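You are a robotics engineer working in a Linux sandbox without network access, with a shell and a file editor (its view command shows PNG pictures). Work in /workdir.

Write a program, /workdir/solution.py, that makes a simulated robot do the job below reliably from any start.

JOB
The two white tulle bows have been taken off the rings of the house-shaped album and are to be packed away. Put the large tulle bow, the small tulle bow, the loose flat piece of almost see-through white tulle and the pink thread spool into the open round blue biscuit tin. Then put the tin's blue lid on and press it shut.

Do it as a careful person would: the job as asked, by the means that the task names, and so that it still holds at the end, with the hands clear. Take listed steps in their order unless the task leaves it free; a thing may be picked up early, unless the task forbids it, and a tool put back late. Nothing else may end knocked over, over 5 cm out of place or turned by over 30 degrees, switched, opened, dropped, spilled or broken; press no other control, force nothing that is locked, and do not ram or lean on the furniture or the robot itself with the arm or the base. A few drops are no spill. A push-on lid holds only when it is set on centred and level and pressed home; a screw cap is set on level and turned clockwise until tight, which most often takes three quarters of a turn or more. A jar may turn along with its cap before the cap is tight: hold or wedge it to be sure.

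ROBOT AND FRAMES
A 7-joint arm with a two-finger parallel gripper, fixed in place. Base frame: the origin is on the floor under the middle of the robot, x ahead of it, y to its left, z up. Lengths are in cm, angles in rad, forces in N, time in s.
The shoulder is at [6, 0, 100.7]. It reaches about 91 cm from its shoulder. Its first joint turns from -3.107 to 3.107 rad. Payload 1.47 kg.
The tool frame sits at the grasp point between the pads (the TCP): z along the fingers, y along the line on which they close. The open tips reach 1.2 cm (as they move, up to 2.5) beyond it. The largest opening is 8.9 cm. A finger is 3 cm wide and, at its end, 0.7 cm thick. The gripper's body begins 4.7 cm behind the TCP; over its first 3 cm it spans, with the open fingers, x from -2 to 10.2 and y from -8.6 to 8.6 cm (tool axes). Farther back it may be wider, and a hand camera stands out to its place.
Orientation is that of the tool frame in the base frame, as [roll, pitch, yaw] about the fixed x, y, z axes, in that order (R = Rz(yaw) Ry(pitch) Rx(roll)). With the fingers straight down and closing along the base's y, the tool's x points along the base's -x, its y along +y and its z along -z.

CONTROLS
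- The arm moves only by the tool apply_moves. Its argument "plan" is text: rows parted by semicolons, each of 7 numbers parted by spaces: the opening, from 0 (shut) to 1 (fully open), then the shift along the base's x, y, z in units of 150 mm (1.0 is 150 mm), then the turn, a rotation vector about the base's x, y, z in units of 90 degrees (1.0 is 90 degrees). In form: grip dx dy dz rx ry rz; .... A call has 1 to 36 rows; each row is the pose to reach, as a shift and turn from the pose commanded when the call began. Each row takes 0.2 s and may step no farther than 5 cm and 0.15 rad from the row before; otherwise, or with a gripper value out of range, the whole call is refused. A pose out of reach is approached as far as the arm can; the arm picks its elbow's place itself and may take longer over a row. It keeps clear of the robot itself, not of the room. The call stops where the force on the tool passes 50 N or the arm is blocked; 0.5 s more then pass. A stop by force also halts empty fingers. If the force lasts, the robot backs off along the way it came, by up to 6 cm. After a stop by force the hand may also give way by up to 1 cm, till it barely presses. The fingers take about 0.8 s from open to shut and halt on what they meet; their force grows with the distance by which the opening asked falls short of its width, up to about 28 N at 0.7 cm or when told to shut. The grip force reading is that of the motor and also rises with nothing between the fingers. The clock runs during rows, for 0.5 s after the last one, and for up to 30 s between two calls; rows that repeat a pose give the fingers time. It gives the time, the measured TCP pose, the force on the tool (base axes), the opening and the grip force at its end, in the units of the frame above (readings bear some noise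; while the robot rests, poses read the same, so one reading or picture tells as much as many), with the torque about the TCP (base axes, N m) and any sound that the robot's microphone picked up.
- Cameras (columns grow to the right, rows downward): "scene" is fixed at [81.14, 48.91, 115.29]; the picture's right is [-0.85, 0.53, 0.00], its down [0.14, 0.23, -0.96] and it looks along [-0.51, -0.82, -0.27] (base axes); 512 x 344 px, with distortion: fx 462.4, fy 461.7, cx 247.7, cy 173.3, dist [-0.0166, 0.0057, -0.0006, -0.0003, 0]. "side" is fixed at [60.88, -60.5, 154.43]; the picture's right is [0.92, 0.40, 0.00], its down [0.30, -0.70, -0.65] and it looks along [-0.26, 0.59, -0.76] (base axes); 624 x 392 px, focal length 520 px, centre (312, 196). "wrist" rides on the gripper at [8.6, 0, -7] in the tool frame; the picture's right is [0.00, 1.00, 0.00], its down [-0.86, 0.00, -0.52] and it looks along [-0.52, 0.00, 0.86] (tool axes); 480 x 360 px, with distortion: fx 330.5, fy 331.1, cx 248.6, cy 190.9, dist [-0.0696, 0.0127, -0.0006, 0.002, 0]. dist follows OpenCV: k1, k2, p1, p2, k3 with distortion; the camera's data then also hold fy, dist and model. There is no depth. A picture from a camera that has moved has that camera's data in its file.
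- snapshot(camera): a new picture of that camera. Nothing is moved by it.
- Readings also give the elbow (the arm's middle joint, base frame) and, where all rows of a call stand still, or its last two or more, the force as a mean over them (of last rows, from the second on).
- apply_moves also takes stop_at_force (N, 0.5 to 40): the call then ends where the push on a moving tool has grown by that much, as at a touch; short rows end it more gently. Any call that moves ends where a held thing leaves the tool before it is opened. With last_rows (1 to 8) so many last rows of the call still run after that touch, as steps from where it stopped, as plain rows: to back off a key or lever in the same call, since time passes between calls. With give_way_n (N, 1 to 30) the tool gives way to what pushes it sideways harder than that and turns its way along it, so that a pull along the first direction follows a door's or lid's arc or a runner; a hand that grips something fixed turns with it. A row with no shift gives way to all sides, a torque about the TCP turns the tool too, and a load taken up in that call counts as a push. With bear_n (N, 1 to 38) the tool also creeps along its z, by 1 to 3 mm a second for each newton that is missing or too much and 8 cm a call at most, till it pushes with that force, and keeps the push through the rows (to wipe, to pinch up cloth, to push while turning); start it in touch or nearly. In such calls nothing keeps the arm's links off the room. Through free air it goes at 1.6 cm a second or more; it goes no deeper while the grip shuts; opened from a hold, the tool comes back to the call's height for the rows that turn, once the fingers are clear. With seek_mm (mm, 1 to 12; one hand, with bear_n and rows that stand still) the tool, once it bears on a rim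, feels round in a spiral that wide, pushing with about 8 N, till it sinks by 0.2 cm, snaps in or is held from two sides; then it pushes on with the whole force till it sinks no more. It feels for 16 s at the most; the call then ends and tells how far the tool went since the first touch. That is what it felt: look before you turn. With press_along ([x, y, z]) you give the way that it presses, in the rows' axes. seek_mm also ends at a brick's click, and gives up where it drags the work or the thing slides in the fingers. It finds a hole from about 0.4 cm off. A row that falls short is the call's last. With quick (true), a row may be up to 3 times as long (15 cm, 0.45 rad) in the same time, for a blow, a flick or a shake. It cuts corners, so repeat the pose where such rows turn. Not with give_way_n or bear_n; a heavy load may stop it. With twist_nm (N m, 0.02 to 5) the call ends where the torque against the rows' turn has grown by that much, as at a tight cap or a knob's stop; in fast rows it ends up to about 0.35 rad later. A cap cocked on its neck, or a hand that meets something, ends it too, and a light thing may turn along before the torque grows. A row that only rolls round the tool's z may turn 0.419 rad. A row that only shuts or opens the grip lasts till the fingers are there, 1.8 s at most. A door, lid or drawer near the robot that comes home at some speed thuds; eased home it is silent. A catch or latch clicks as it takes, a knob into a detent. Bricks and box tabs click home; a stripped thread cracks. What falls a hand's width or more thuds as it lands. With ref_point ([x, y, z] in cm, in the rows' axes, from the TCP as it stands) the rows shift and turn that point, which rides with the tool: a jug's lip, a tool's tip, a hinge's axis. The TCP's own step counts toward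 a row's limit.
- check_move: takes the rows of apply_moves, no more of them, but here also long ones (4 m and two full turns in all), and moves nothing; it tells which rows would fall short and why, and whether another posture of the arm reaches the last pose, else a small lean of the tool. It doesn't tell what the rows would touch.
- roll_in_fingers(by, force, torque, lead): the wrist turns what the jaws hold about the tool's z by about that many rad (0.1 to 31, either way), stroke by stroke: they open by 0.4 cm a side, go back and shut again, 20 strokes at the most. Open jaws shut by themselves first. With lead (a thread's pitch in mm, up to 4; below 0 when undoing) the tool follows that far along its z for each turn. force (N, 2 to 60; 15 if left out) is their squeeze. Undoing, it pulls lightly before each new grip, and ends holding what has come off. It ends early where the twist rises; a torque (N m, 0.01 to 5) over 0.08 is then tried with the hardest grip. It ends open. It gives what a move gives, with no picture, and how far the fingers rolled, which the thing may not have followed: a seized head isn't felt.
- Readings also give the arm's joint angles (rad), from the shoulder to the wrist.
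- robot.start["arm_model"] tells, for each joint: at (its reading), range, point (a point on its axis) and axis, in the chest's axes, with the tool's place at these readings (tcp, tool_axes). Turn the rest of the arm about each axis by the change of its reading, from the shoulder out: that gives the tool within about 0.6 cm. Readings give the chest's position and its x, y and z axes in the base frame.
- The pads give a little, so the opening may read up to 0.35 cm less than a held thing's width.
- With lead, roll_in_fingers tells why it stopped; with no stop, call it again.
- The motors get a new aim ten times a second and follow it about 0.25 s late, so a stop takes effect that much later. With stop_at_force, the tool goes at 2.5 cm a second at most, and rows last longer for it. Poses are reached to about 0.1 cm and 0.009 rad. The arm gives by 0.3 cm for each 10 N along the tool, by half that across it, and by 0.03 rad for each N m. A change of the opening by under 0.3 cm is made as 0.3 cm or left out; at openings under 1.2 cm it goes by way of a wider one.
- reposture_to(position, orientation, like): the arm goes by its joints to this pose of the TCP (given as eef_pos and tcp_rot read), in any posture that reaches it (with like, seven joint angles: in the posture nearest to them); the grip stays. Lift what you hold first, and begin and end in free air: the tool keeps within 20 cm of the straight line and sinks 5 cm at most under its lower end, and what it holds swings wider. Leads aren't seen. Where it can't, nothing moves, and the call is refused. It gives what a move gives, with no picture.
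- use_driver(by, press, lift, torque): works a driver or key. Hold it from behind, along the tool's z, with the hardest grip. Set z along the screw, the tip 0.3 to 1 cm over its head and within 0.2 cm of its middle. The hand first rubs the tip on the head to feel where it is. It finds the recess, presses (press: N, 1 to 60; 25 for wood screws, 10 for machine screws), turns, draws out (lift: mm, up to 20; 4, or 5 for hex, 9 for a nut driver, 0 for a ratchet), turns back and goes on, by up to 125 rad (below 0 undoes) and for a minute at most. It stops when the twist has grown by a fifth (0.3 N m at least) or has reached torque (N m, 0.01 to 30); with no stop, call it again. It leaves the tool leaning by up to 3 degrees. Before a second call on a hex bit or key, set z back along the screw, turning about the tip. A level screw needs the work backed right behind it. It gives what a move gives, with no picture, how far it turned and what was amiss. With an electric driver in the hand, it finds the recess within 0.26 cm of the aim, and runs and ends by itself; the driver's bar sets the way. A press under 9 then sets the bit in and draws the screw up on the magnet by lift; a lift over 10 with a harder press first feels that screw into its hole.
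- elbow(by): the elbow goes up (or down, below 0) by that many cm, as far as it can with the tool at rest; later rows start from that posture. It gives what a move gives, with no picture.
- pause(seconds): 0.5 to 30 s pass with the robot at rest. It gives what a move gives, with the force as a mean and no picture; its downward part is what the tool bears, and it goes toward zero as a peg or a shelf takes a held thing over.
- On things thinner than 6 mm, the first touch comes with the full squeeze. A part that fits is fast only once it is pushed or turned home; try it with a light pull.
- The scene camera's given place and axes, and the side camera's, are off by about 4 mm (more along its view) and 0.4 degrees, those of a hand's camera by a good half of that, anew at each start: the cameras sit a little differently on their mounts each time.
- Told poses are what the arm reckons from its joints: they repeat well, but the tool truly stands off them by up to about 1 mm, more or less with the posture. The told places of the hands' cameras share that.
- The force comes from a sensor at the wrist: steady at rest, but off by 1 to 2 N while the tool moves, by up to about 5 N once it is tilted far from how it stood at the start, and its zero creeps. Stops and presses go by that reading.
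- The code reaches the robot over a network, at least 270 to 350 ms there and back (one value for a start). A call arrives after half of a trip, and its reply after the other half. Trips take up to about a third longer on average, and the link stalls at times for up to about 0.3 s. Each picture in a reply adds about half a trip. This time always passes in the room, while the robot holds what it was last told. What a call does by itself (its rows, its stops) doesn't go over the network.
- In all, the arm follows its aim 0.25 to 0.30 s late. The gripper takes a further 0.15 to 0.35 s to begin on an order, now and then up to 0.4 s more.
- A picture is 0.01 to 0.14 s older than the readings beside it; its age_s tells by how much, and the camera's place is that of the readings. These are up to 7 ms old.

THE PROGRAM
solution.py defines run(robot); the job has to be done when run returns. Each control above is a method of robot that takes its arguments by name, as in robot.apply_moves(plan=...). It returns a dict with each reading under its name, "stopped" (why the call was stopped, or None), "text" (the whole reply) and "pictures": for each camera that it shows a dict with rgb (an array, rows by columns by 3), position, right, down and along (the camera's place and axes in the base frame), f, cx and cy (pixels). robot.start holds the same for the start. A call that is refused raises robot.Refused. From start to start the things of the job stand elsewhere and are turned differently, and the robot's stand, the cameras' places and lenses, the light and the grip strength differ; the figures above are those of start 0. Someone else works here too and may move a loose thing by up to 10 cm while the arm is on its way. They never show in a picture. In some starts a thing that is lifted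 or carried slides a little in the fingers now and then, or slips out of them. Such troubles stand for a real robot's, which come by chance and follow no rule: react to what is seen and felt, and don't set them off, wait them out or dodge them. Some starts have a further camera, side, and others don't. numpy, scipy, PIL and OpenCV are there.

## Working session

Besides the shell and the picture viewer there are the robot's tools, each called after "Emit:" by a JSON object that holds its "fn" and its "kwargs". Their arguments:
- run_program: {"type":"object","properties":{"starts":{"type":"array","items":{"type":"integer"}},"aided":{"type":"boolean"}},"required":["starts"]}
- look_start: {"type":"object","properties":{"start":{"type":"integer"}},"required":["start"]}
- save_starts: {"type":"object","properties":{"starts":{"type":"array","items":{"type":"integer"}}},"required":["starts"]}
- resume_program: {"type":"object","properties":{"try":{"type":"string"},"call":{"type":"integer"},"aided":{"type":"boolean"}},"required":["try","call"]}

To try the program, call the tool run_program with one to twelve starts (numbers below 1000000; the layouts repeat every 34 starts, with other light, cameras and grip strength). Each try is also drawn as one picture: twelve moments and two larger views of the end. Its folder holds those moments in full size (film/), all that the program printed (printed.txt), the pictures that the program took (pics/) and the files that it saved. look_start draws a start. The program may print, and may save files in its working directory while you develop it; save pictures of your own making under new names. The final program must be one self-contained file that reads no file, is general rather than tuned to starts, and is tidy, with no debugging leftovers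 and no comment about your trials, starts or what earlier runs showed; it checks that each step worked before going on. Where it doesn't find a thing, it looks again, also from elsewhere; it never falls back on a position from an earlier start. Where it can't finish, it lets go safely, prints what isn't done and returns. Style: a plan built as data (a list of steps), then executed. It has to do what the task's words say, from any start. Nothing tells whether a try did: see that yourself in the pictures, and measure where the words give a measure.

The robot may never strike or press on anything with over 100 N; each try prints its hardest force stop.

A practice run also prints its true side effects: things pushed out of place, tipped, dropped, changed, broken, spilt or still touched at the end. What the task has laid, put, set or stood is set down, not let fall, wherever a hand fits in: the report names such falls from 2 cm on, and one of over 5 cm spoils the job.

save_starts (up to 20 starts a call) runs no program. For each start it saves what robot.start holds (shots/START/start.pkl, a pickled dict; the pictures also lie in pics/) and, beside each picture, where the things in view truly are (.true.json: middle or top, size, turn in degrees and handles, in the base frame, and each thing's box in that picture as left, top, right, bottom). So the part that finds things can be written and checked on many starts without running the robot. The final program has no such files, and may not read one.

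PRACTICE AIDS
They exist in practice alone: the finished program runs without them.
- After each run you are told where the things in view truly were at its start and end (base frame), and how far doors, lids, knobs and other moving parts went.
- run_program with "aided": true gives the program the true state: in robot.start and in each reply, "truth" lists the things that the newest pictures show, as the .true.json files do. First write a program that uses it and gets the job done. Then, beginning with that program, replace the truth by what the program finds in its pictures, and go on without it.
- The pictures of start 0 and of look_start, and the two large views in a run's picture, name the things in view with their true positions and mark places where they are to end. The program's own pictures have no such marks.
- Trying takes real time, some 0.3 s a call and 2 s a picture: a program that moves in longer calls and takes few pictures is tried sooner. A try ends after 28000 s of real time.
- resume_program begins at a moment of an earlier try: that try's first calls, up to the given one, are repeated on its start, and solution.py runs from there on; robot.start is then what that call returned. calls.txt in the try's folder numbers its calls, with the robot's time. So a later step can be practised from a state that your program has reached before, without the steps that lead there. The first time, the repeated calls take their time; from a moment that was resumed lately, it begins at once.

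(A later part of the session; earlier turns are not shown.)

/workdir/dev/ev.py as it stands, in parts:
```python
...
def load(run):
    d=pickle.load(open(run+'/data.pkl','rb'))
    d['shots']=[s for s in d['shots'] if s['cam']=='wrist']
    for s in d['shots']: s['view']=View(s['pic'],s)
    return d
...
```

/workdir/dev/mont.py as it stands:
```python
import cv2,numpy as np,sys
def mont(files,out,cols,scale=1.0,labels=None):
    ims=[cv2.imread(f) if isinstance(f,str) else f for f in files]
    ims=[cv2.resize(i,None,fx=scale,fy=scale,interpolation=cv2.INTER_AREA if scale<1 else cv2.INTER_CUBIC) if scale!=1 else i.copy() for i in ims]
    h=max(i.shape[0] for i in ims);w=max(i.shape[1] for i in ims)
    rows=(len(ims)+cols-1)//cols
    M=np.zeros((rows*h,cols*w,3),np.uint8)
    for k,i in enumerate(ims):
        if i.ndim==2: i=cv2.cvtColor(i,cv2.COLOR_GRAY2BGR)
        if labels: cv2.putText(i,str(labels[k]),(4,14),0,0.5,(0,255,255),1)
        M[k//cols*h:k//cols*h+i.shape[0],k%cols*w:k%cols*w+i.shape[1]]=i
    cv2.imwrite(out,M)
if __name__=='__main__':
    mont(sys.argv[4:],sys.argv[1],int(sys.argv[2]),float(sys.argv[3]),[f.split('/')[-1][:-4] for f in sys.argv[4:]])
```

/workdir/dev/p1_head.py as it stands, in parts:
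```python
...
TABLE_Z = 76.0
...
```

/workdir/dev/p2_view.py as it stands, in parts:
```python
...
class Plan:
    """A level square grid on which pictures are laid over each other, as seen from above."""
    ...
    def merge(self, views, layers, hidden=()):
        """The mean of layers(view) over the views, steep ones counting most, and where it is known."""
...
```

```bash
cd /workdir/dev; wc -l *.py; cat p1_head.py p2_view.py
```

```text
   37 base.py
   44 base2.py
   21 e1.py
   32 e2.py
   35 e3.py
   23 e4.py
   45 e5.py
   10 ev.py
   12 ev1.py
    6 j.py
   14 mont.py
   78 p1_head.py
  108 p2_view.py
  244 p3_find.py
    9 shw.py
   14 summ.py
   42 vis0.py
  774 total
"""Pack two tulle bows, a piece of tulle and a thread spool into a biscuit tin and shut it.

Lengths are in cm, angles in rad, forces in N; places are in the robot's base frame.
"""
from dataclasses import dataclass, field
from functools import cached_property

import cv2
import numpy as np
from scipy.optimize import least_squares
from scipy.spatial.transform import Rotation

# The room and the robot.
TABLE_Z = 76.0
SHOULDER = np.array([6.0, 0.0])
FULL_OPENING = 8.88
UP = np.array([0.0, 0.0, 1.0])

# The things. A profile lists (radius, height over the foot) of the circles that make an outline.
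TIN_RADIUS, TIN_HEIGHT, TIN_FLOOR = 6.8, 5.0, 0.4
TIN_PROFILE = ((TIN_RADIUS, 0.0), (TIN_RADIUS, TIN_HEIGHT))
LID_RADIUS, LID_TOP, LID_HEIGHT, LID_SKIRT = 7.1, 1.85, 3.4, 1.4
LID_PROFILE = ((LID_RADIUS, 0.0), (LID_RADIUS, 1.5))
KNOB_WIDTH = 2.1
SPOOL_RADIUS, SPOOL_HEIGHT, THREAD_RADIUS, THREAD_LENGTH = 1.4, 4.3, 1.27, 3.5
TULLE_SIZE = (10.7, 8.2)
BOW_MIDDLE = 1.2
RIM_Z = TABLE_Z + TIN_HEIGHT


def heading(angle):
    return np.array([np.cos(angle), np.sin(angle)])


def bearing(point):
    """Direction of a point as seen from the shoulder."""
    return float(np.arctan2(point[1] - SHOULDER[1], point[0] - SHOULDER[0]))


def gap(a, b):
    """Distance between two points as seen from above."""
    return float(np.hypot(a[0] - b[0], a[1] - b[1]))


def tip_reach(opening):
    """How far the finger tips reach beyond the TCP at this opening."""
    return float(np.interp(opening, [0.0, 1.0, 3.1, 4.4, 6.4, 8.9], [2.48, 2.54, 2.49, 2.38, 2.0, 1.24]))


def circle(centre, axis, radius, count=48):
    first = np.cross(axis, [1.0, 0.0, 0.0] if abs(axis[0]) < 0.9 else [0.0, 1.0, 0.0])
    first /= np.linalg.norm(first)
    turn = np.linspace(0, 2 * np.pi, count, endpoint=False)[:, None]
    return centre + radius * (np.cos(turn) * first + np.sin(turn) * np.cross(axis, first))


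@dataclass
class Round:
    """The tin or the lid: the middle of its foot and its axis."""
    profile: tuple
    at: np.ndarray
    axis: np.ndarray = field(default_factory=UP.copy)

    def outline(self, margin=0.0, count=48):
        return np.vstack([circle(self.at + height * self.axis, self.axis, radius + margin, count)
                          for radius, height in self.profile])


@dataclass
class Loose:
    """A bow, the tulle or the spool: its middle, and the direction and measure of its long side."""
    at: np.ndarray
    angle: float = 0.0
    length: float = 0.0
    score: float = 0.0
    upright: bool = False


# ---------------------------------------------------------------- pictures

class View:
    """A wrist picture with its camera model and a mask of what the hand leaves in sight."""

    FINGER_BOXES = ((1.8, -0.25, 1.1, -2.6, 0.25), (1.9, -0.3, 1.8, -5.0, -2.0), (2.2, -0.6, 4.0, -7.5, -4.0))

    def __init__(self, picture, reading):
        self.rgb = np.asarray(picture["rgb"], np.float32)
        self.position = np.asarray(picture["position"], float)
        self.axes = np.array([picture["right"], picture["down"], picture["along"]], float)
        self.focal = np.array([picture["f"], picture.get("fy", picture["f"])], float)
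        self.centre = np.array([picture["cx"], picture["cy"]], float)
        self.distortion = np.asarray(picture.get("dist", np.zeros(5)), float)
        self.free = np.ones(self.rgb.shape[:2], np.float32)
        tool, opening = Rotation.from_euler("xyz", reading["tcp_rot"]), reading["gripper_width"]
        for side in (-1, 1):
            for half, inner, outer, back, front in self.FINGER_BOXES:
                box = [[x, side * (opening / 2 + y), tip_reach(opening) + z]
                       for x in (-half, half) for y in (inner, outer) for z in (back, front)]
                self.free = self.without(tool.apply(box) + reading["eef_pos"])

    def project(self, points):
        local = (np.asarray(points) - self.position) @ self.axes.T
        depth = np.maximum(local[..., 2], 0.5)
        x, y = local[..., 0] / depth, local[..., 1] / depth
        k1, k2, p1, p2, k3 = self.distortion
        r2 = np.minimum(x * x + y * y, 1.5)
        gain = 1 + r2 * (k1 + r2 * (k2 + r2 * k3))
        bent = [x * gain + 2 * p1 * x * y + p2 * (r2 + 2 * x * x), y * gain + p1 * (r2 + 2 * y * y) + 2 * p2 * x * y]
        return np.stack(bent, -1) * self.focal + self.centre

    def on_plane(self, pixel, z):
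        matrix = np.array([[self.focal[0], 0, self.centre[0]], [0, self.focal[1], self.centre[1]], [0, 0, 1]])
        x, y = cv2.undistortPoints(np.array([[pixel]], float), matrix, self.distortion).ravel()
        ray = np.array([x, y, 1.0]) @ self.axes
        return self.position + ray * (z - self.position[2]) / min(ray[2], -0.05)

    def without(self, *bodies):
        """The mask of what is in sight, less the outlines of these convex bodies."""
        mask = self.free.copy()
        for points in bodies:
            cv2.fillConvexPoly(mask, cv2.convexHull(np.round(self.project(points)).astype(np.int32)), 0.0)
        return mask

    @cached_property
    def coolness(self):
        """Log of blue over red: low on wood, higher on white things, high on the blue paint."""
        return np.log((self.rgb[..., 2] + 4) / (self.rgb[..., 0] + 4))

    @cached_property
    def brightness(self):
        return np.log(self.rgb.mean(2) + 4)

    @cached_property
    def blue(self):
        return ((self.coolness > 0.2) & (self.rgb[..., 2] > self.rgb[..., 0] + 18)).astype(np.float32)

    @cached_property
    def pink(self):
        red, green, blue = np.moveaxis(cv2.GaussianBlur(self.rgb, (0, 0), 0.7), 2, 0)
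        mask = (red - green > 0.27 * red + 6) & (blue - green > -0.02 * red) & (red > 1.15 * blue)
        return (mask * self.free).astype(np.uint8)


def sample(image, pixels):
    pixels = pixels.astype(np.float32)
    return cv2.remap(image, pixels[..., 0], pixels[..., 1], cv2.INTER_LINEAR)


class Plan:
    """A level square grid on which pictures are laid over each other, as seen from above."""

    def __init__(self, middle, half, z, cell=0.3):
        self.cell, self.z = cell, z
        self.corner = np.asarray(middle[:2], float) - half
        steps = np.arange(0, 2 * half, cell)
        x, y = np.meshgrid(self.corner[0] + steps, self.corner[1] + steps)
        self.points = np.dstack([x, y, np.full_like(x, z)])

    def place(self, column, row):
        return np.array([*(self.corner + self.cell * np.array([column, row])), self.z])

    def disc(self, diameter):
        size = 2 * int(diameter / self.cell / 2) + 1
        return cv2.getStructuringElement(cv2.MORPH_ELLIPSE, (size, size))

    def merge(self, views, layers, hidden=()):
        """The mean of layers(view) over the views, steep ones counting most, and where it is known."""
        total, weights = 0.0, 0.0
        for view in views:
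            pixels = view.project(self.points)
            rays = self.points - view.position
            weight = (sample(view.without(*hidden), pixels) > 0.99) * (rays[..., 2] ** 2 / (rays ** 2).sum(2)) ** 4
            total = total + np.array([sample(layer, pixels) for layer in layers(view)]) * weight
            weights = weights + weight
        return (total / np.maximum(weights, 1e-9)).astype(np.float32), weights > 0.005

    def peaks(self, score, floor, count=4, apart=4.0):
        score = score.astype(np.float32)
        for _ in range(count):
            row, column = np.unravel_index(score.argmax(), score.shape)
            if score[row, column] < floor:
                return
            yield column, row
            cv2.circle(score, (int(column), int(row)), int(apart / self.cell), -np.inf, -1)
```

```bash
cd /workdir/dev; cat p3_find.py; cat ev.py ev1.py
```

```text
# ---------------------------------------------------------------- finding the things

def outline_edges(view, thing, span, hidden):
    """Look for the colour edge near a round thing's outline, up to span cm to either side.

    Gives the indices of the outline points in sight, their outward normals in the picture,
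    the edge pixels, and which of these are strong enough to trust.
    """
    points = thing.outline(count=96)
    pixels = view.project(points)
    index = cv2.convexHull(pixels.astype(np.float32), returnPoints=False).ravel()
    ring = index - index % 96
    along = pixels[ring + (index + 1) % 96] - pixels[ring + (index - 1) % 96]
    normal = along[:, ::-1] * [1, -1] / np.linalg.norm(along, axis=1, keepdims=True)
    normal *= np.sign(((pixels[index] - pixels.mean(0)) * normal).sum(1))[:, None]
    width = max(4.0, span * view.focal[0] / np.linalg.norm(thing.at - view.position))
    offsets = np.arange(-width, width + 0.25, 0.5)
    lines = pixels[index, None] + offsets[:, None] * normal[:, None]
    clear = sample(view.without(*hidden), lines) > 0.99
    paint = sample(cv2.GaussianBlur(view.rgb[..., 2] - view.rgb[..., 0], (0, 0), 0.8), lines)
    fall = -np.gradient(paint, 0.5, axis=1) * cv2.erode(clear.astype(np.uint8), np.ones((1, 5), np.uint8))
    best = np.clip(fall.argmax(1), 1, len(offsets) - 2)
    before, peak, after = (fall[np.arange(len(best)), best + step] for step in (-1, 0, 1))
    shift = offsets[best] + 0.5 * np.clip(0.5 * (after - before) / np.maximum(2 * peak - before - after, 1e-6), -1, 1)
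    seen = clear[:, len(offsets) // 2 - 4:len(offsets) // 2 + 5].all(1)
    edges = pixels[index] + shift[:, None] * normal
    return index[seen], normal[seen], edges[seen], peak[seen] > 4.0


def fit_round(views, thing, freedom=2, hidden=(), spans=(1.2, 0.6, 0.3)):
    """Fit the tin's or the lid's outline: x and y (freedom 2), also z (3), also the tilt (5).

    Gives the fitted thing, the share of its outline in sight that lies on an edge,
    and the number of outline points that do.
    """
    def changed(change):
        change = np.pad(change, (0, 5 - freedom))
        tilt = Rotation.from_rotvec([change[3] / LID_RADIUS, change[4] / LID_RADIUS, 0.0])
        return Round(thing.profile, thing.at + change[:3], tilt.apply(thing.axis))

    def misses(change):
        points = changed(change).outline(count=96)
        return np.concatenate([((view.project(points[index]) - edges) * normal).sum(1)[strong]
                               for view, (index, normal, edges, strong) in zip(views, found)])

    for span in spans:
        found = [outline_edges(view, thing, span, hidden) for view in views]
        if sum(strong.sum() for *_, strong in found) < 12:
            return thing, 0.0, 0
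        result = least_squares(misses, np.zeros(freedom), loss="cauchy", f_scale=max(0.7, 3 * span), max_nfev=20)
        thing = changed(result.x)
    good = int((np.abs(result.fun) < 2.5).sum())
    return thing, good / sum(len(strong) for *_, strong in found), good


def blue_share(views, points, hidden=()):
    """The share of these points, as far as they are in sight, that looks blue."""
    blue = seen = 0.0
    for view in views:
        pixels = view.project(points)[None]
        clear = sample(view.without(*hidden), pixels)
        blue, seen = blue + (sample(view.blue, pixels) * clear).sum(), seen + clear.sum()
    return blue / max(seen, 1.0)


def ring_places(views, middle, half, z, radius, hidden):
    """Where a circle of this radius, at this height, is cooler in colour inside than outside."""
    plan = Plan(middle, half + radius, z)
    (cool,), known = plan.merge(views, lambda view: [np.clip(view.coolness, -0.8, 0.3)], hidden)
    known = cv2.erode(known.astype(np.uint8), plan.disc(1.5))
    slope = [cv2.Sobel(cv2.GaussianBlur(cool, (0, 0), 0.8), cv2.CV_32F, *order) * known for order in ((1, 0), (0, 1))]
    size = np.maximum(np.hypot(*slope), 0.4)
    steps = np.arange(-int(radius / plan.cell) - 3, int(radius / plan.cell) + 4) * plan.cell
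    grid = np.meshgrid(steps, steps)
    ring = np.exp(-((np.hypot(*grid) - radius) / 0.35) ** 2)
    votes = sum(cv2.filter2D(part / size, -1, -ring * axis / radius / ring.sum(), borderType=cv2.BORDER_CONSTANT)
                for part, axis in zip(slope, grid))
    return [plan.place(*peak) for peak in plan.peaks(votes, 0.1)]


def is_tin(views, tin, hidden=()):
    """The tin is blue on its rim or wall and not blue in its mouth."""
    wall = max(blue_share([view], circle(tin.at + height * UP, UP, TIN_RADIUS - 0.03), hidden)
               for view in views for height in (1.0, 2.5, 4.0, TIN_HEIGHT))
    return wall > 0.08 and blue_share(views, circle(tin.at + TIN_HEIGHT * UP, UP, 3.5), hidden) < 0.4


def find_tin(views, middle, half, hidden=()):
    best, most = None, 20
    for place in ring_places(views, middle, half, RIM_Z, TIN_RADIUS, hidden):
        tin, share, good = fit_round(views, Round(TIN_PROFILE, place - TIN_HEIGHT * UP), hidden=hidden)
        if share > 0.45 and good * share > most and is_tin(views, tin, hidden):
            best, most = tin, good * share
    return best


def find_lid(views, middle, half):
    """Look for the lid on the table, and failing that at the height of the tin's rim."""
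    for foot, freedom in ((TABLE_Z, 2), (TABLE_Z + 2, 5), (RIM_Z - 0.5, 5)):
        for place in ring_places(views, middle, half, foot + 1.0, LID_RADIUS, ()):
            lid = Round(LID_PROFILE, place - UP)
            if blue_share(views, circle(place + 0.8 * UP, UP, 4.5)) > 0.7:
                lid, share, good = fit_round(views, lid, freedom)
                if share > 0.6 and good > 30 and TABLE_Z - 1 < lid.at[2] < RIM_Z + 2 and lid.axis[2] > 0.85:
                    return lid
    return None


def spool_match(views, middle, axis):
    """How well the pink in the pictures agrees with the thread of a spool placed like this (0 to 1)."""
    both = either = 0.0
    for view in views:
        corner = np.round(view.project(middle)).astype(int)
        half = int(4.5 * view.focal[0] / np.linalg.norm(middle - view.position))
        low = np.maximum(corner - half, 0)
        window = np.s_[low[1]:max(corner[1] + half, 0), low[0]:max(corner[0] + half, 0)]
        pink = view.pink[window]
        if pink.size == 0:
            continue
        drawn = np.zeros_like(pink)
        toward = axis * (1 if (view.position - middle) @ axis > 0 else -1)
        for radius, ends, value in ((THREAD_RADIUS, (-THREAD_LENGTH, THREAD_LENGTH), 1),
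                                    (SPOOL_RADIUS, (THREAD_LENGTH, SPOOL_HEIGHT), 0)):
            body = np.vstack([circle(middle + toward * end / 2, axis, radius, 16) for end in ends])
            hull = cv2.convexHull(np.round((view.project(body) - low) * 8).astype(np.int32))
            cv2.fillConvexPoly(drawn, hull, value, shift=3)
        drawn &= view.free[window] > 0
        both, either = both + (drawn & pink).sum(), either + (drawn | pink).sum()
    return both / max(either, 1.0)


def fit_spool(views, place, upright, floor):
    """Move a standing or lying spool about until it matches the pictures best."""
    z = floor + (SPOOL_HEIGHT / 2 if upright else SPOOL_RADIUS)

    def match(state):
        return spool_match(views, np.array([*state[:2], z]), UP if upright else np.array([*heading(state[2]), 0.0]))

    state = max((np.array([*place[:2], angle]) for angle in ([0.0] if upright else np.arange(0, np.pi, 0.4))), key=match)
    score = match(state)
    moves = np.diag([1.0, 1.0, 0.5])[:2 if upright else 3]
    for step in (0.8, 0.8, 0.4, 0.4, 0.2, 0.2, 0.1):
        for move in (*moves, *-moves):
            trial = match(state + step * move)
            if trial > score:
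                state, score = state + step * move, trial
    return Loose(np.array([*state[:2], z]), state[2], SPOOL_HEIGHT, score, upright)


def find_spool(views, middle, half, floor=TABLE_Z):
    places = []
    for view in views:
        count, _, stats, centres = cv2.connectedComponentsWithStats(cv2.morphologyEx(view.pink, cv2.MORPH_OPEN, None))
        for blob in range(1, count):
            place = view.on_plane(centres[blob], floor + 2.2)
            area = stats[blob, cv2.CC_STAT_AREA] * (np.linalg.norm(place - view.position) / view.focal[0]) ** 2
            if 0.8 < area < 15 and gap(place, middle) < 1.2 * half:
                places.append(place)
    best = None
    while places:
        group = max(([p for p in places if gap(p, seed) < 3.0] for seed in places), key=len)
        places = [p for p in places if not any(p is member for member in group)]
        for upright in (True, False):
            spool = fit_spool(views, np.mean(group, 0), upright, floor)
            if spool.score > (best.score if best else 0.45):
                best = spool
    return best


def find_bows(views, middle, half, hidden):
    """Bows are narrow, pleated patches, whiter than the wood all round them. The best come first."""
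    plan = Plan(middle, half, TABLE_Z + BOW_MIDDLE)
    (cool, bright), known = plan.merge(views, lambda view: [view.coolness, view.brightness], hidden)
    cool = cv2.medianBlur(cool, 3)
    ground = cv2.erode(np.where(known, cv2.GaussianBlur(np.where(known, cool, 0), (0, 0), 1.0), np.float32(9)), plan.disc(7.5))
    ground = cv2.dilate(np.where(known, ground, np.float32(-9)), plan.disc(7.5))
    lift = np.where(known, cool - ground, 0).astype(np.float32)
    level = np.maximum(0.07, 0.5 * cv2.dilate(cv2.medianBlur(lift, 5), plan.disc(5.0)))
    mask = cv2.morphologyEx((lift > level).astype(np.uint8), cv2.MORPH_CLOSE, plan.disc(1.0))
    count, labels = cv2.connectedComponents(cv2.morphologyEx(mask, cv2.MORPH_OPEN, plan.disc(1.0)))
    bows = []
    for blob in range(1, count):
        inside = labels == blob
        area = inside.sum() * plan.cell ** 2
        if not 10 < area < 62:
            continue
        grown = [cv2.dilate(inside.astype(np.uint8), plan.disc(size)) > 0 for size in (1.5, 4.0)]
        around = grown[1] & ~grown[0]
        if known[around].mean() < 0.5:
            continue
        white, around = np.median(cool[inside]), around & known
        contrast = white - np.percentile(cool[around], 70)
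        shade = np.percentile(bright[inside], 10) - np.median(bright[around])
        cells = np.argwhere(inside)[:, ::-1].astype(float)
        direction = np.linalg.eigh(np.cov(cells.T))[1][:, 1]
        reach = (cells - cells.mean(0)) @ direction
        centre = cells.mean(0) + direction * (reach.min() + reach.max()) / 2
        length = np.ptp(reach) * plan.cell
        b = Loose(plan.place(*centre), np.arctan2(direction[1], direction[0]), length, contrast * np.sqrt(area))
        b.dbg = dict(area=area, white=white, contrast=contrast, shade=shade)
        if contrast > 0.06 and white < 0.2 and shade > -0.75 and 4.5 < length < 14:
            bows.append(b)
    return sorted(bows, key=lambda bow: -bow.score)


def find_tulle(views, middle, half, hidden):
    """The tulle is a rectangle that is a little cooler in colour than the wood along each of its edges."""
    plan = Plan(middle, half, TABLE_Z + 0.2, 0.33)
    (cool, bright), known = plan.merge(views, lambda view: [view.coolness, view.brightness], hidden)
    size, weight = cool.shape[::-1], known.astype(np.float32)
    best, turned = np.full(cool.shape, -1.0, np.float32), np.zeros(cool.shape)
    for angle in np.arange(0, np.pi, np.pi / 24):
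        steps = []
        for outward, depth, length in ((heading(angle), *TULLE_SIZE), (heading(angle + np.pi / 2), *TULLE_SIZE[::-1])):
            grid = np.dstack(np.meshgrid(*[np.arange(-15, 16) * plan.cell] * 2))
            band = (np.abs(grid @ outward) < 0.5) & (np.abs(grid @ [-outward[1], outward[0]]) < 0.4 * length)
            band = band.astype(np.float32) / band.sum()
            cover = cv2.filter2D(weight, -1, band, borderType=cv2.BORDER_CONSTANT)
            mean = cv2.filter2D(cool * weight, -1, band, borderType=cv2.BORDER_CONSTANT) / np.maximum(cover, 0.01)
            mean[cover < 0.3] = np.nan
            for side in (-1, 1):
                inner, outer = (cv2.warpAffine(mean, np.c_[np.eye(2), -side * outward * offset / plan.cell], size,
                                               flags=cv2.INTER_NEAREST, borderValue=np.nan)
                                for offset in (depth / 2 - 0.9, depth / 2 + 0.9))
                steps.append(inner - outer)
        steps = np.sort(steps, axis=0)
        score = np.where(np.isnan(steps[3]), 0.8, 1.0) * np.nan_to_num(0.7 * steps[0] + 0.3 * steps[1], nan=-1.0)
        score[np.isnan(steps[2]) | (steps[0] < 0.012) | (steps[1] > 0.22)] = -1.0
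        turned[score > best] = angle
        best = np.maximum(best, score)
    out = []
    for column, row in plan.peaks(best, 0.015, count=6):
        tulle = Loose(plan.place(column, row), turned[row, column], TULLE_SIZE[0], best[row, column])
        offset = (plan.points - tulle.at)[..., :2]
        depth = np.minimum(*(extent / 2 - np.abs(offset @ heading(tulle.angle + turn))
                             for extent, turn in zip(TULLE_SIZE, (0, np.pi / 2))))
        inside, around = known & (depth > 0.7), known & (depth < -0.5) & (depth > -2.0)
        lift = np.percentile(cool[inside], [15, 85]) - np.median(cool[around])
        shade = np.percentile(bright[inside], [5, 50]) - np.median(bright[around])
        tulle.dbg = np.round([*lift, *shade], 2)
        out.append(tulle)
    return out


import pickle,glob,sys,time
exec(open('p1_head.py').read()+open('p2_view.py').read()+open('p3_find.py').read())
from mont import mont
np.set_printoptions(precision=2,suppress=True,linewidth=200)
def load(run):
    d=pickle.load(open(run+'/data.pkl','rb'))
    d['shots']=[s for s in d['shots'] if s['cam']=='wrist']
    for s in d['shots']: s['view']=View(s['pic'],s)
    return d
def tr(s,n): return np.array(s['truth'][n]['centre'])
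from ev import *
for run in sorted(glob.glob('../runs/006_*')):
    d=load(run); S=d['shots'][9]; V=[s['view'] for s in d['shots'][:10]]; mid=np.array([42,12.]); t0=time.time()
    tin=find_tin(V,mid,52); t1=time.time(); lid=find_lid(V,mid,52); t2=time.time(); sp=find_spool(V,mid,52); t3=time.time()
    hid=[x.outline(.6) for x in (tin,lid) if x]
    bows=find_bows(V,mid,56,hid); t4=time.time(); tu=find_tulle(V,mid,56,hid); t5=time.time()
    e=lambda x,n: None if x is None else (x.at-tr(S,n))[:2]
    print(run[12:],'tin',e(tin,'biscuit tin'),'lid',e(lid,'lid'),'spool',e(sp,'thread spool'),sp and (sp.upright,round(sp.score,2)),np.diff([t0,t1,t2,t3,t4,t5]))
    for b in bows:
        n=min(('large tulle bow','small tulle bow'),key=lambda n:gap(b.at,tr(S,n)))
        print('    bow',n[:5] if gap(b.at,tr(S,n))<3 else 'FALSE',e(b,n),np.array([b.angle,b.length,b.score,*b.dbg.values()]))
    print('    tulle',*[f"{e(t,'tulle piece')} {t.score:.3f} {t.dbg};" for t in tu[:3]])
```

```bash
cd /workdir/dev; cat base2.py e5.py; cat shw.py
```

```text
import numpy as np, cv2, time, pickle
from scipy.spatial.transform import Rotation as Rot
AXIS=np.array([6.0,0.0])
def tool_rotation(yaw, lean=0.0):
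    return Rot.from_euler('z', yaw) * Rot.from_euler('y', lean + np.pi)
def bearing(p): return float(np.arctan2(p[1]-AXIS[1], p[0]-AXIS[0]))
def polar(az, rho): return AXIS+rho*np.array([np.cos(az),np.sin(az)])
class Arm:
    def __init__(s, robot):
        s.robot = robot; s.last = robot.start; s.grip = 1.0; s.truth = {}; s.log=[]; s.shots=[]
        s.note(robot.start); s.yaw=0; s.sync()
    def sync(s):
        s.pos=np.array(s.last['eef_pos'],float); s.rot=Rot.from_euler('xyz', s.last['tcp_rot'])
        m=s.rot.as_matrix(); yaw=np.arctan2(-m[0,1],m[1,1]); s.yaw+= (yaw-s.yaw+np.pi)%(2*np.pi)-np.pi; s.lean=np.arcsin(m[2,0])
    def note(s, r):
        if 'eef_pos' in r: s.last = r
        for t in r.get('truth', []) or []: s.truth[t['name']] = t
        return r
    def go(s,pos=None,yaw=None,lean=None,grip=None,step=4.5,arc=False,tag='',**kw):
        pos=s.pos if pos is None else np.array(pos,float); yaw=s.yaw if yaw is None else yaw; lean=s.lean if lean is None else lean; grip=s.grip if grip is None else grip
        def at(u):
            p=s.pos+(pos-s.pos)*u
            if arc:
                a0,a1=bearing(s.pos),bearing(pos); r0,r1=np.linalg.norm(s.pos[:2]-AXIS),np.linalg.norm(pos[:2]-AXIS)
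                p[:2]=polar(a0+(a1-a0)*u,r0+(r1-r0)*u)
            return p,tool_rotation(s.yaw+(yaw-s.yaw)*u,s.lean+(lean-s.lean)*u)
        L=np.linalg.norm(np.diff([at(u)[0] for u in np.linspace(0,1,21)],axis=0),axis=1).max()*20
        n=max(1,int(np.ceil(max(L/step,np.hypot(yaw-s.yaw,lean-s.lean)/.135))))
        way=[at(k/n) for k in range(1,n+1)]
        for i in range(0,n,36):
            rows=[[grip,*((p-s.pos)/15),*((r*s.rot.inv()).as_rotvec()/(np.pi/2))] for p,r in way[i:i+36]]
            r=s.note(s.robot.apply_moves(plan='; '.join(' '.join(f'{v:.5f}' for v in row) for row in rows), **kw))
            s.pos,s.rot=way[i:i+36][-1]
        s.yaw,s.lean,s.grip=yaw,lean,grip
        err=np.linalg.norm(s.pos-r['eef_pos']); rerr=(s.rot*Rot.from_euler('xyz', r['tcp_rot']).inv()).magnitude()
        s.log.append((tag,pos,yaw,lean,r['text']))
        if r['stopped'] or err>.3 or rerr>.03:
            if not kw: print(tag,np.round(pos,1),round(yaw,2),'err',round(err,2),round(rerr,2),(r['stopped'] or '')[:90])
            s.sync()
        return r
    def snap(s, tag, cam='wrist'):
        r = s.note(s.robot.snapshot(camera=cam)); p=r['pictures'][cam]
        s.shots.append(dict(tag=tag,cam=cam,pic=p,truth=dict(s.truth),t=s.last['t'],eef_pos=s.last['eef_pos'],tcp_rot=s.last['tcp_rot'],gripper_width=s.last['gripper_width']))
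        return p
TAB=76.0
LOG=open('log.txt','w')
def log(*x): print(*x,file=LOG,flush=True)
def show(a,*names):
    for n in names:
        t=a.truth[n]; c=np.array(a.truth['biscuit tin']['centre'][:2]+[0])
        if 'corners' in t: log('   ',n,np.round(t['centre']-c,1),'top',t['top_z'],'open',t['lies_open'],'r',np.round(np.linalg.norm((t['own_corners']-c)[:,:2],axis=1),1),'z',np.array(t['own_corners'])[:,2])
        else: log('   ',n,np.round(t['centre']-c,1),t['tilt'],t['foot_top_z'])
def run(robot):
    a = Arm(robot); T=a.truth
    def go(*x,**k):
        t0=time.time(); r=a.go(*x,**k); log(k.get('tag',''),r['t'],r['eef_pos'],r['wrist_force'],r['gripper_width'],r['gripper_force'],(r['stopped'] or '')[:50],[l for l in r['text'].split('\n') if 'heard' in l or 'hardest' in l],round(time.time()-t0)); return r
    az=.35; R=tool_rotation(az-np.pi/2)
    r=a.note(robot.reposture_to(position=[*polar(az,36),110],orientation=list(R.as_euler('xyz')),like=[az,-.2,0,1.8,0,1.5,-np.pi/2])); log(r['text']); a.yaw=az-np.pi/2; a.sync()
    a.snap('s'); a.snap('s','side'); go(grip=0); go(yaw=az-.3,grip=1);a.snap('s')
    tin=np.array(T['biscuit tin']['centre'][:2])
    V={30.4:(0,6,6,6),25.4:(0,4,4,5),42.5:(0,7.5,7.5,7.5),33.6:(1,4,4,4)}[tin[0]]
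    py=bearing(tin)-np.pi/2; d=np.array([np.cos(py),np.sin(py)]); e=np.array([-d[1],d[0]])
    names=('large tulle bow','small tulle bow','tulle piece')
    for name,w,off in zip(names,V[1:],(3,2.2,-1.5)):
        b=np.array(T[name]['centre'][:2]); across=V[0] and 'bow' in name
        yaw=-np.pi/2 if across else min(0,bearing(b)-.15)
        go([*b,88],yaw,0,w/8.88,arc=True); a.snap(name+' hover')
        go([*b,79.3]); go([*b,77],step=.6,stop_at_force=3,tag='touch')
        go(grip=0,bear_n=4,tag='pinch'); a.snap(name+' pinched')
        go([*b,88],tag='lift'); show(a,name)
        y2=py+(np.pi/2-np.pi if across else 0)
        go([*tin,88],y2,arc=True,tag='carry'); a.snap(name+' over'); show(a,name)
        go([*tin,80.5]); go([*(tin+d*off),79.3])
        go(grip=.4,tag='open'); a.snap(name+' let go')
        go([*(tin+d*off),90],step=3); a.snap(name+' in'); show(a,*names[:names.index(name)+1])
    b = np.array(T['thread spool']['centre'][:2])
    go([*b,86],bearing(b)-np.pi/2,0,.6,arc=True); a.snap('spool hover'); b = np.array(T['thread spool']['centre'][:2]); go([*b,86])
    go([*b,80.2],step=2.5); go(grip=0,tag='shut'); go([*b,87])
    p=tin-d*3.3
    go([*p,87],py,arc=True); a.snap('spool over'); go([*p,82]); go([*p,79.5],step=.5,stop_at_force=4,tag='set'); show(a,'thread spool')
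    go(grip=.45); go([*p,90],step=3); a.snap('spool in'); a.snap('spool in','scene'); show(a,*names,'thread spool')
    b = np.array(T['lid']['centre'][:2])
    go([*b,86],bearing(b)-np.pi/2,0,.55,arc=True); a.snap('lid hover'); b = np.array(T['lid']['centre'][:2]); go([*b,86])
    go([*b,80.45],step=2.5); go(grip=0,tag='shut'); go([*b,89]); a.snap('lid held')
    go([*(tin+d*4),94],py,arc=True); a.snap('lid check'); tin=np.array(T['biscuit tin']['centre'][:2])
    go([*tin,88]); go([*tin,86.2]); go([*tin,83],step=.4,stop_at_force=8,tag='seat'); a.snap('seated'); show(a,'lid')
    go(bear_n=30,tag='press'); a.snap('pressed'); show(a,'lid')
    go(a.pos+[0,0,1],grip=.5); go(a.pos+[0,0,10]); a.snap('end'); show(a,'lid')
    pickle.dump(dict(shots=a.shots,log=a.log,start=robot.start),open('data.pkl','wb'))
import sys,pickle
from mont import mont
def shw(runs,pick,cols,scale,out='m.png'):
    ims=[];lab=[]
    for r in runs:
        d=pickle.load(open(f'../runs/{r}/data.pkl','rb'))
        for s in d['shots']:
            if pick(s): ims.append(s['pic']['rgb'][...,::-1].copy()); lab.append(r[4:]+' '+s['tag'])
    mont(ims,out,cols,scale,lab)
```

```bash
cd /workdir/dev; cat mont.py; cat > ev2.py <<'E'
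from ev import *
ims=[];lab=[]
for run in sorted(glob.glob('../runs/006_*'))[:12:2]:
    d=load(run); S=d['shots'][9]; V=[s['view'] for s in d['shots'][:10]]
    plan=Plan([45,18],42,TABLE_Z+.3,0.16)
    rgb,known=plan.merge(V,lambda v:[v.rgb[...,i] for i in range(3)])
    im=np.dstack(rgb)[...,::-1].clip(0,255).astype(np.uint8)
    ims.append(np.ascontiguousarray(im[::-1]));lab.append(run[12:])
mont(ims,'m.png',3,1.0,lab)
E
python ev2.py; nproc
```

```text
import cv2,numpy as np,sys
def mont(files,out,cols,scale=1.0,labels=None):
    ims=[cv2.imread(f) if isinstance(f,str) else f for f in files]
    ims=[cv2.resize(i,None,fx=scale,fy=scale,interpolation=cv2.INTER_AREA if scale<1 else cv2.INTER_CUBIC) if scale!=1 else i.copy() for i in ims]
    h=max(i.shape[0] for i in ims);w=max(i.shape[1] for i in ims)
    rows=(len(ims)+cols-1)//cols
    M=np.zeros((rows*h,cols*w,3),np.uint8)
    for k,i in enumerate(ims):
        if i.ndim==2: i=cv2.cvtColor(i,cv2.COLOR_GRAY2BGR)
        if labels: cv2.putText(i,str(labels[k]),(4,14),0,0.5,(0,255,255),1)
        M[k//cols*h:k//cols*h+i.shape[0],k%cols*w:k%cols*w+i.shape[1]]=i
    cv2.imwrite(out,M)
if __name__=='__main__':
    mont(sys.argv[4:],sys.argv[1],int(sys.argv[2]),float(sys.argv[3]),[f.split('/')[-1][:-4] for f in sys.argv[4:]])
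2
```

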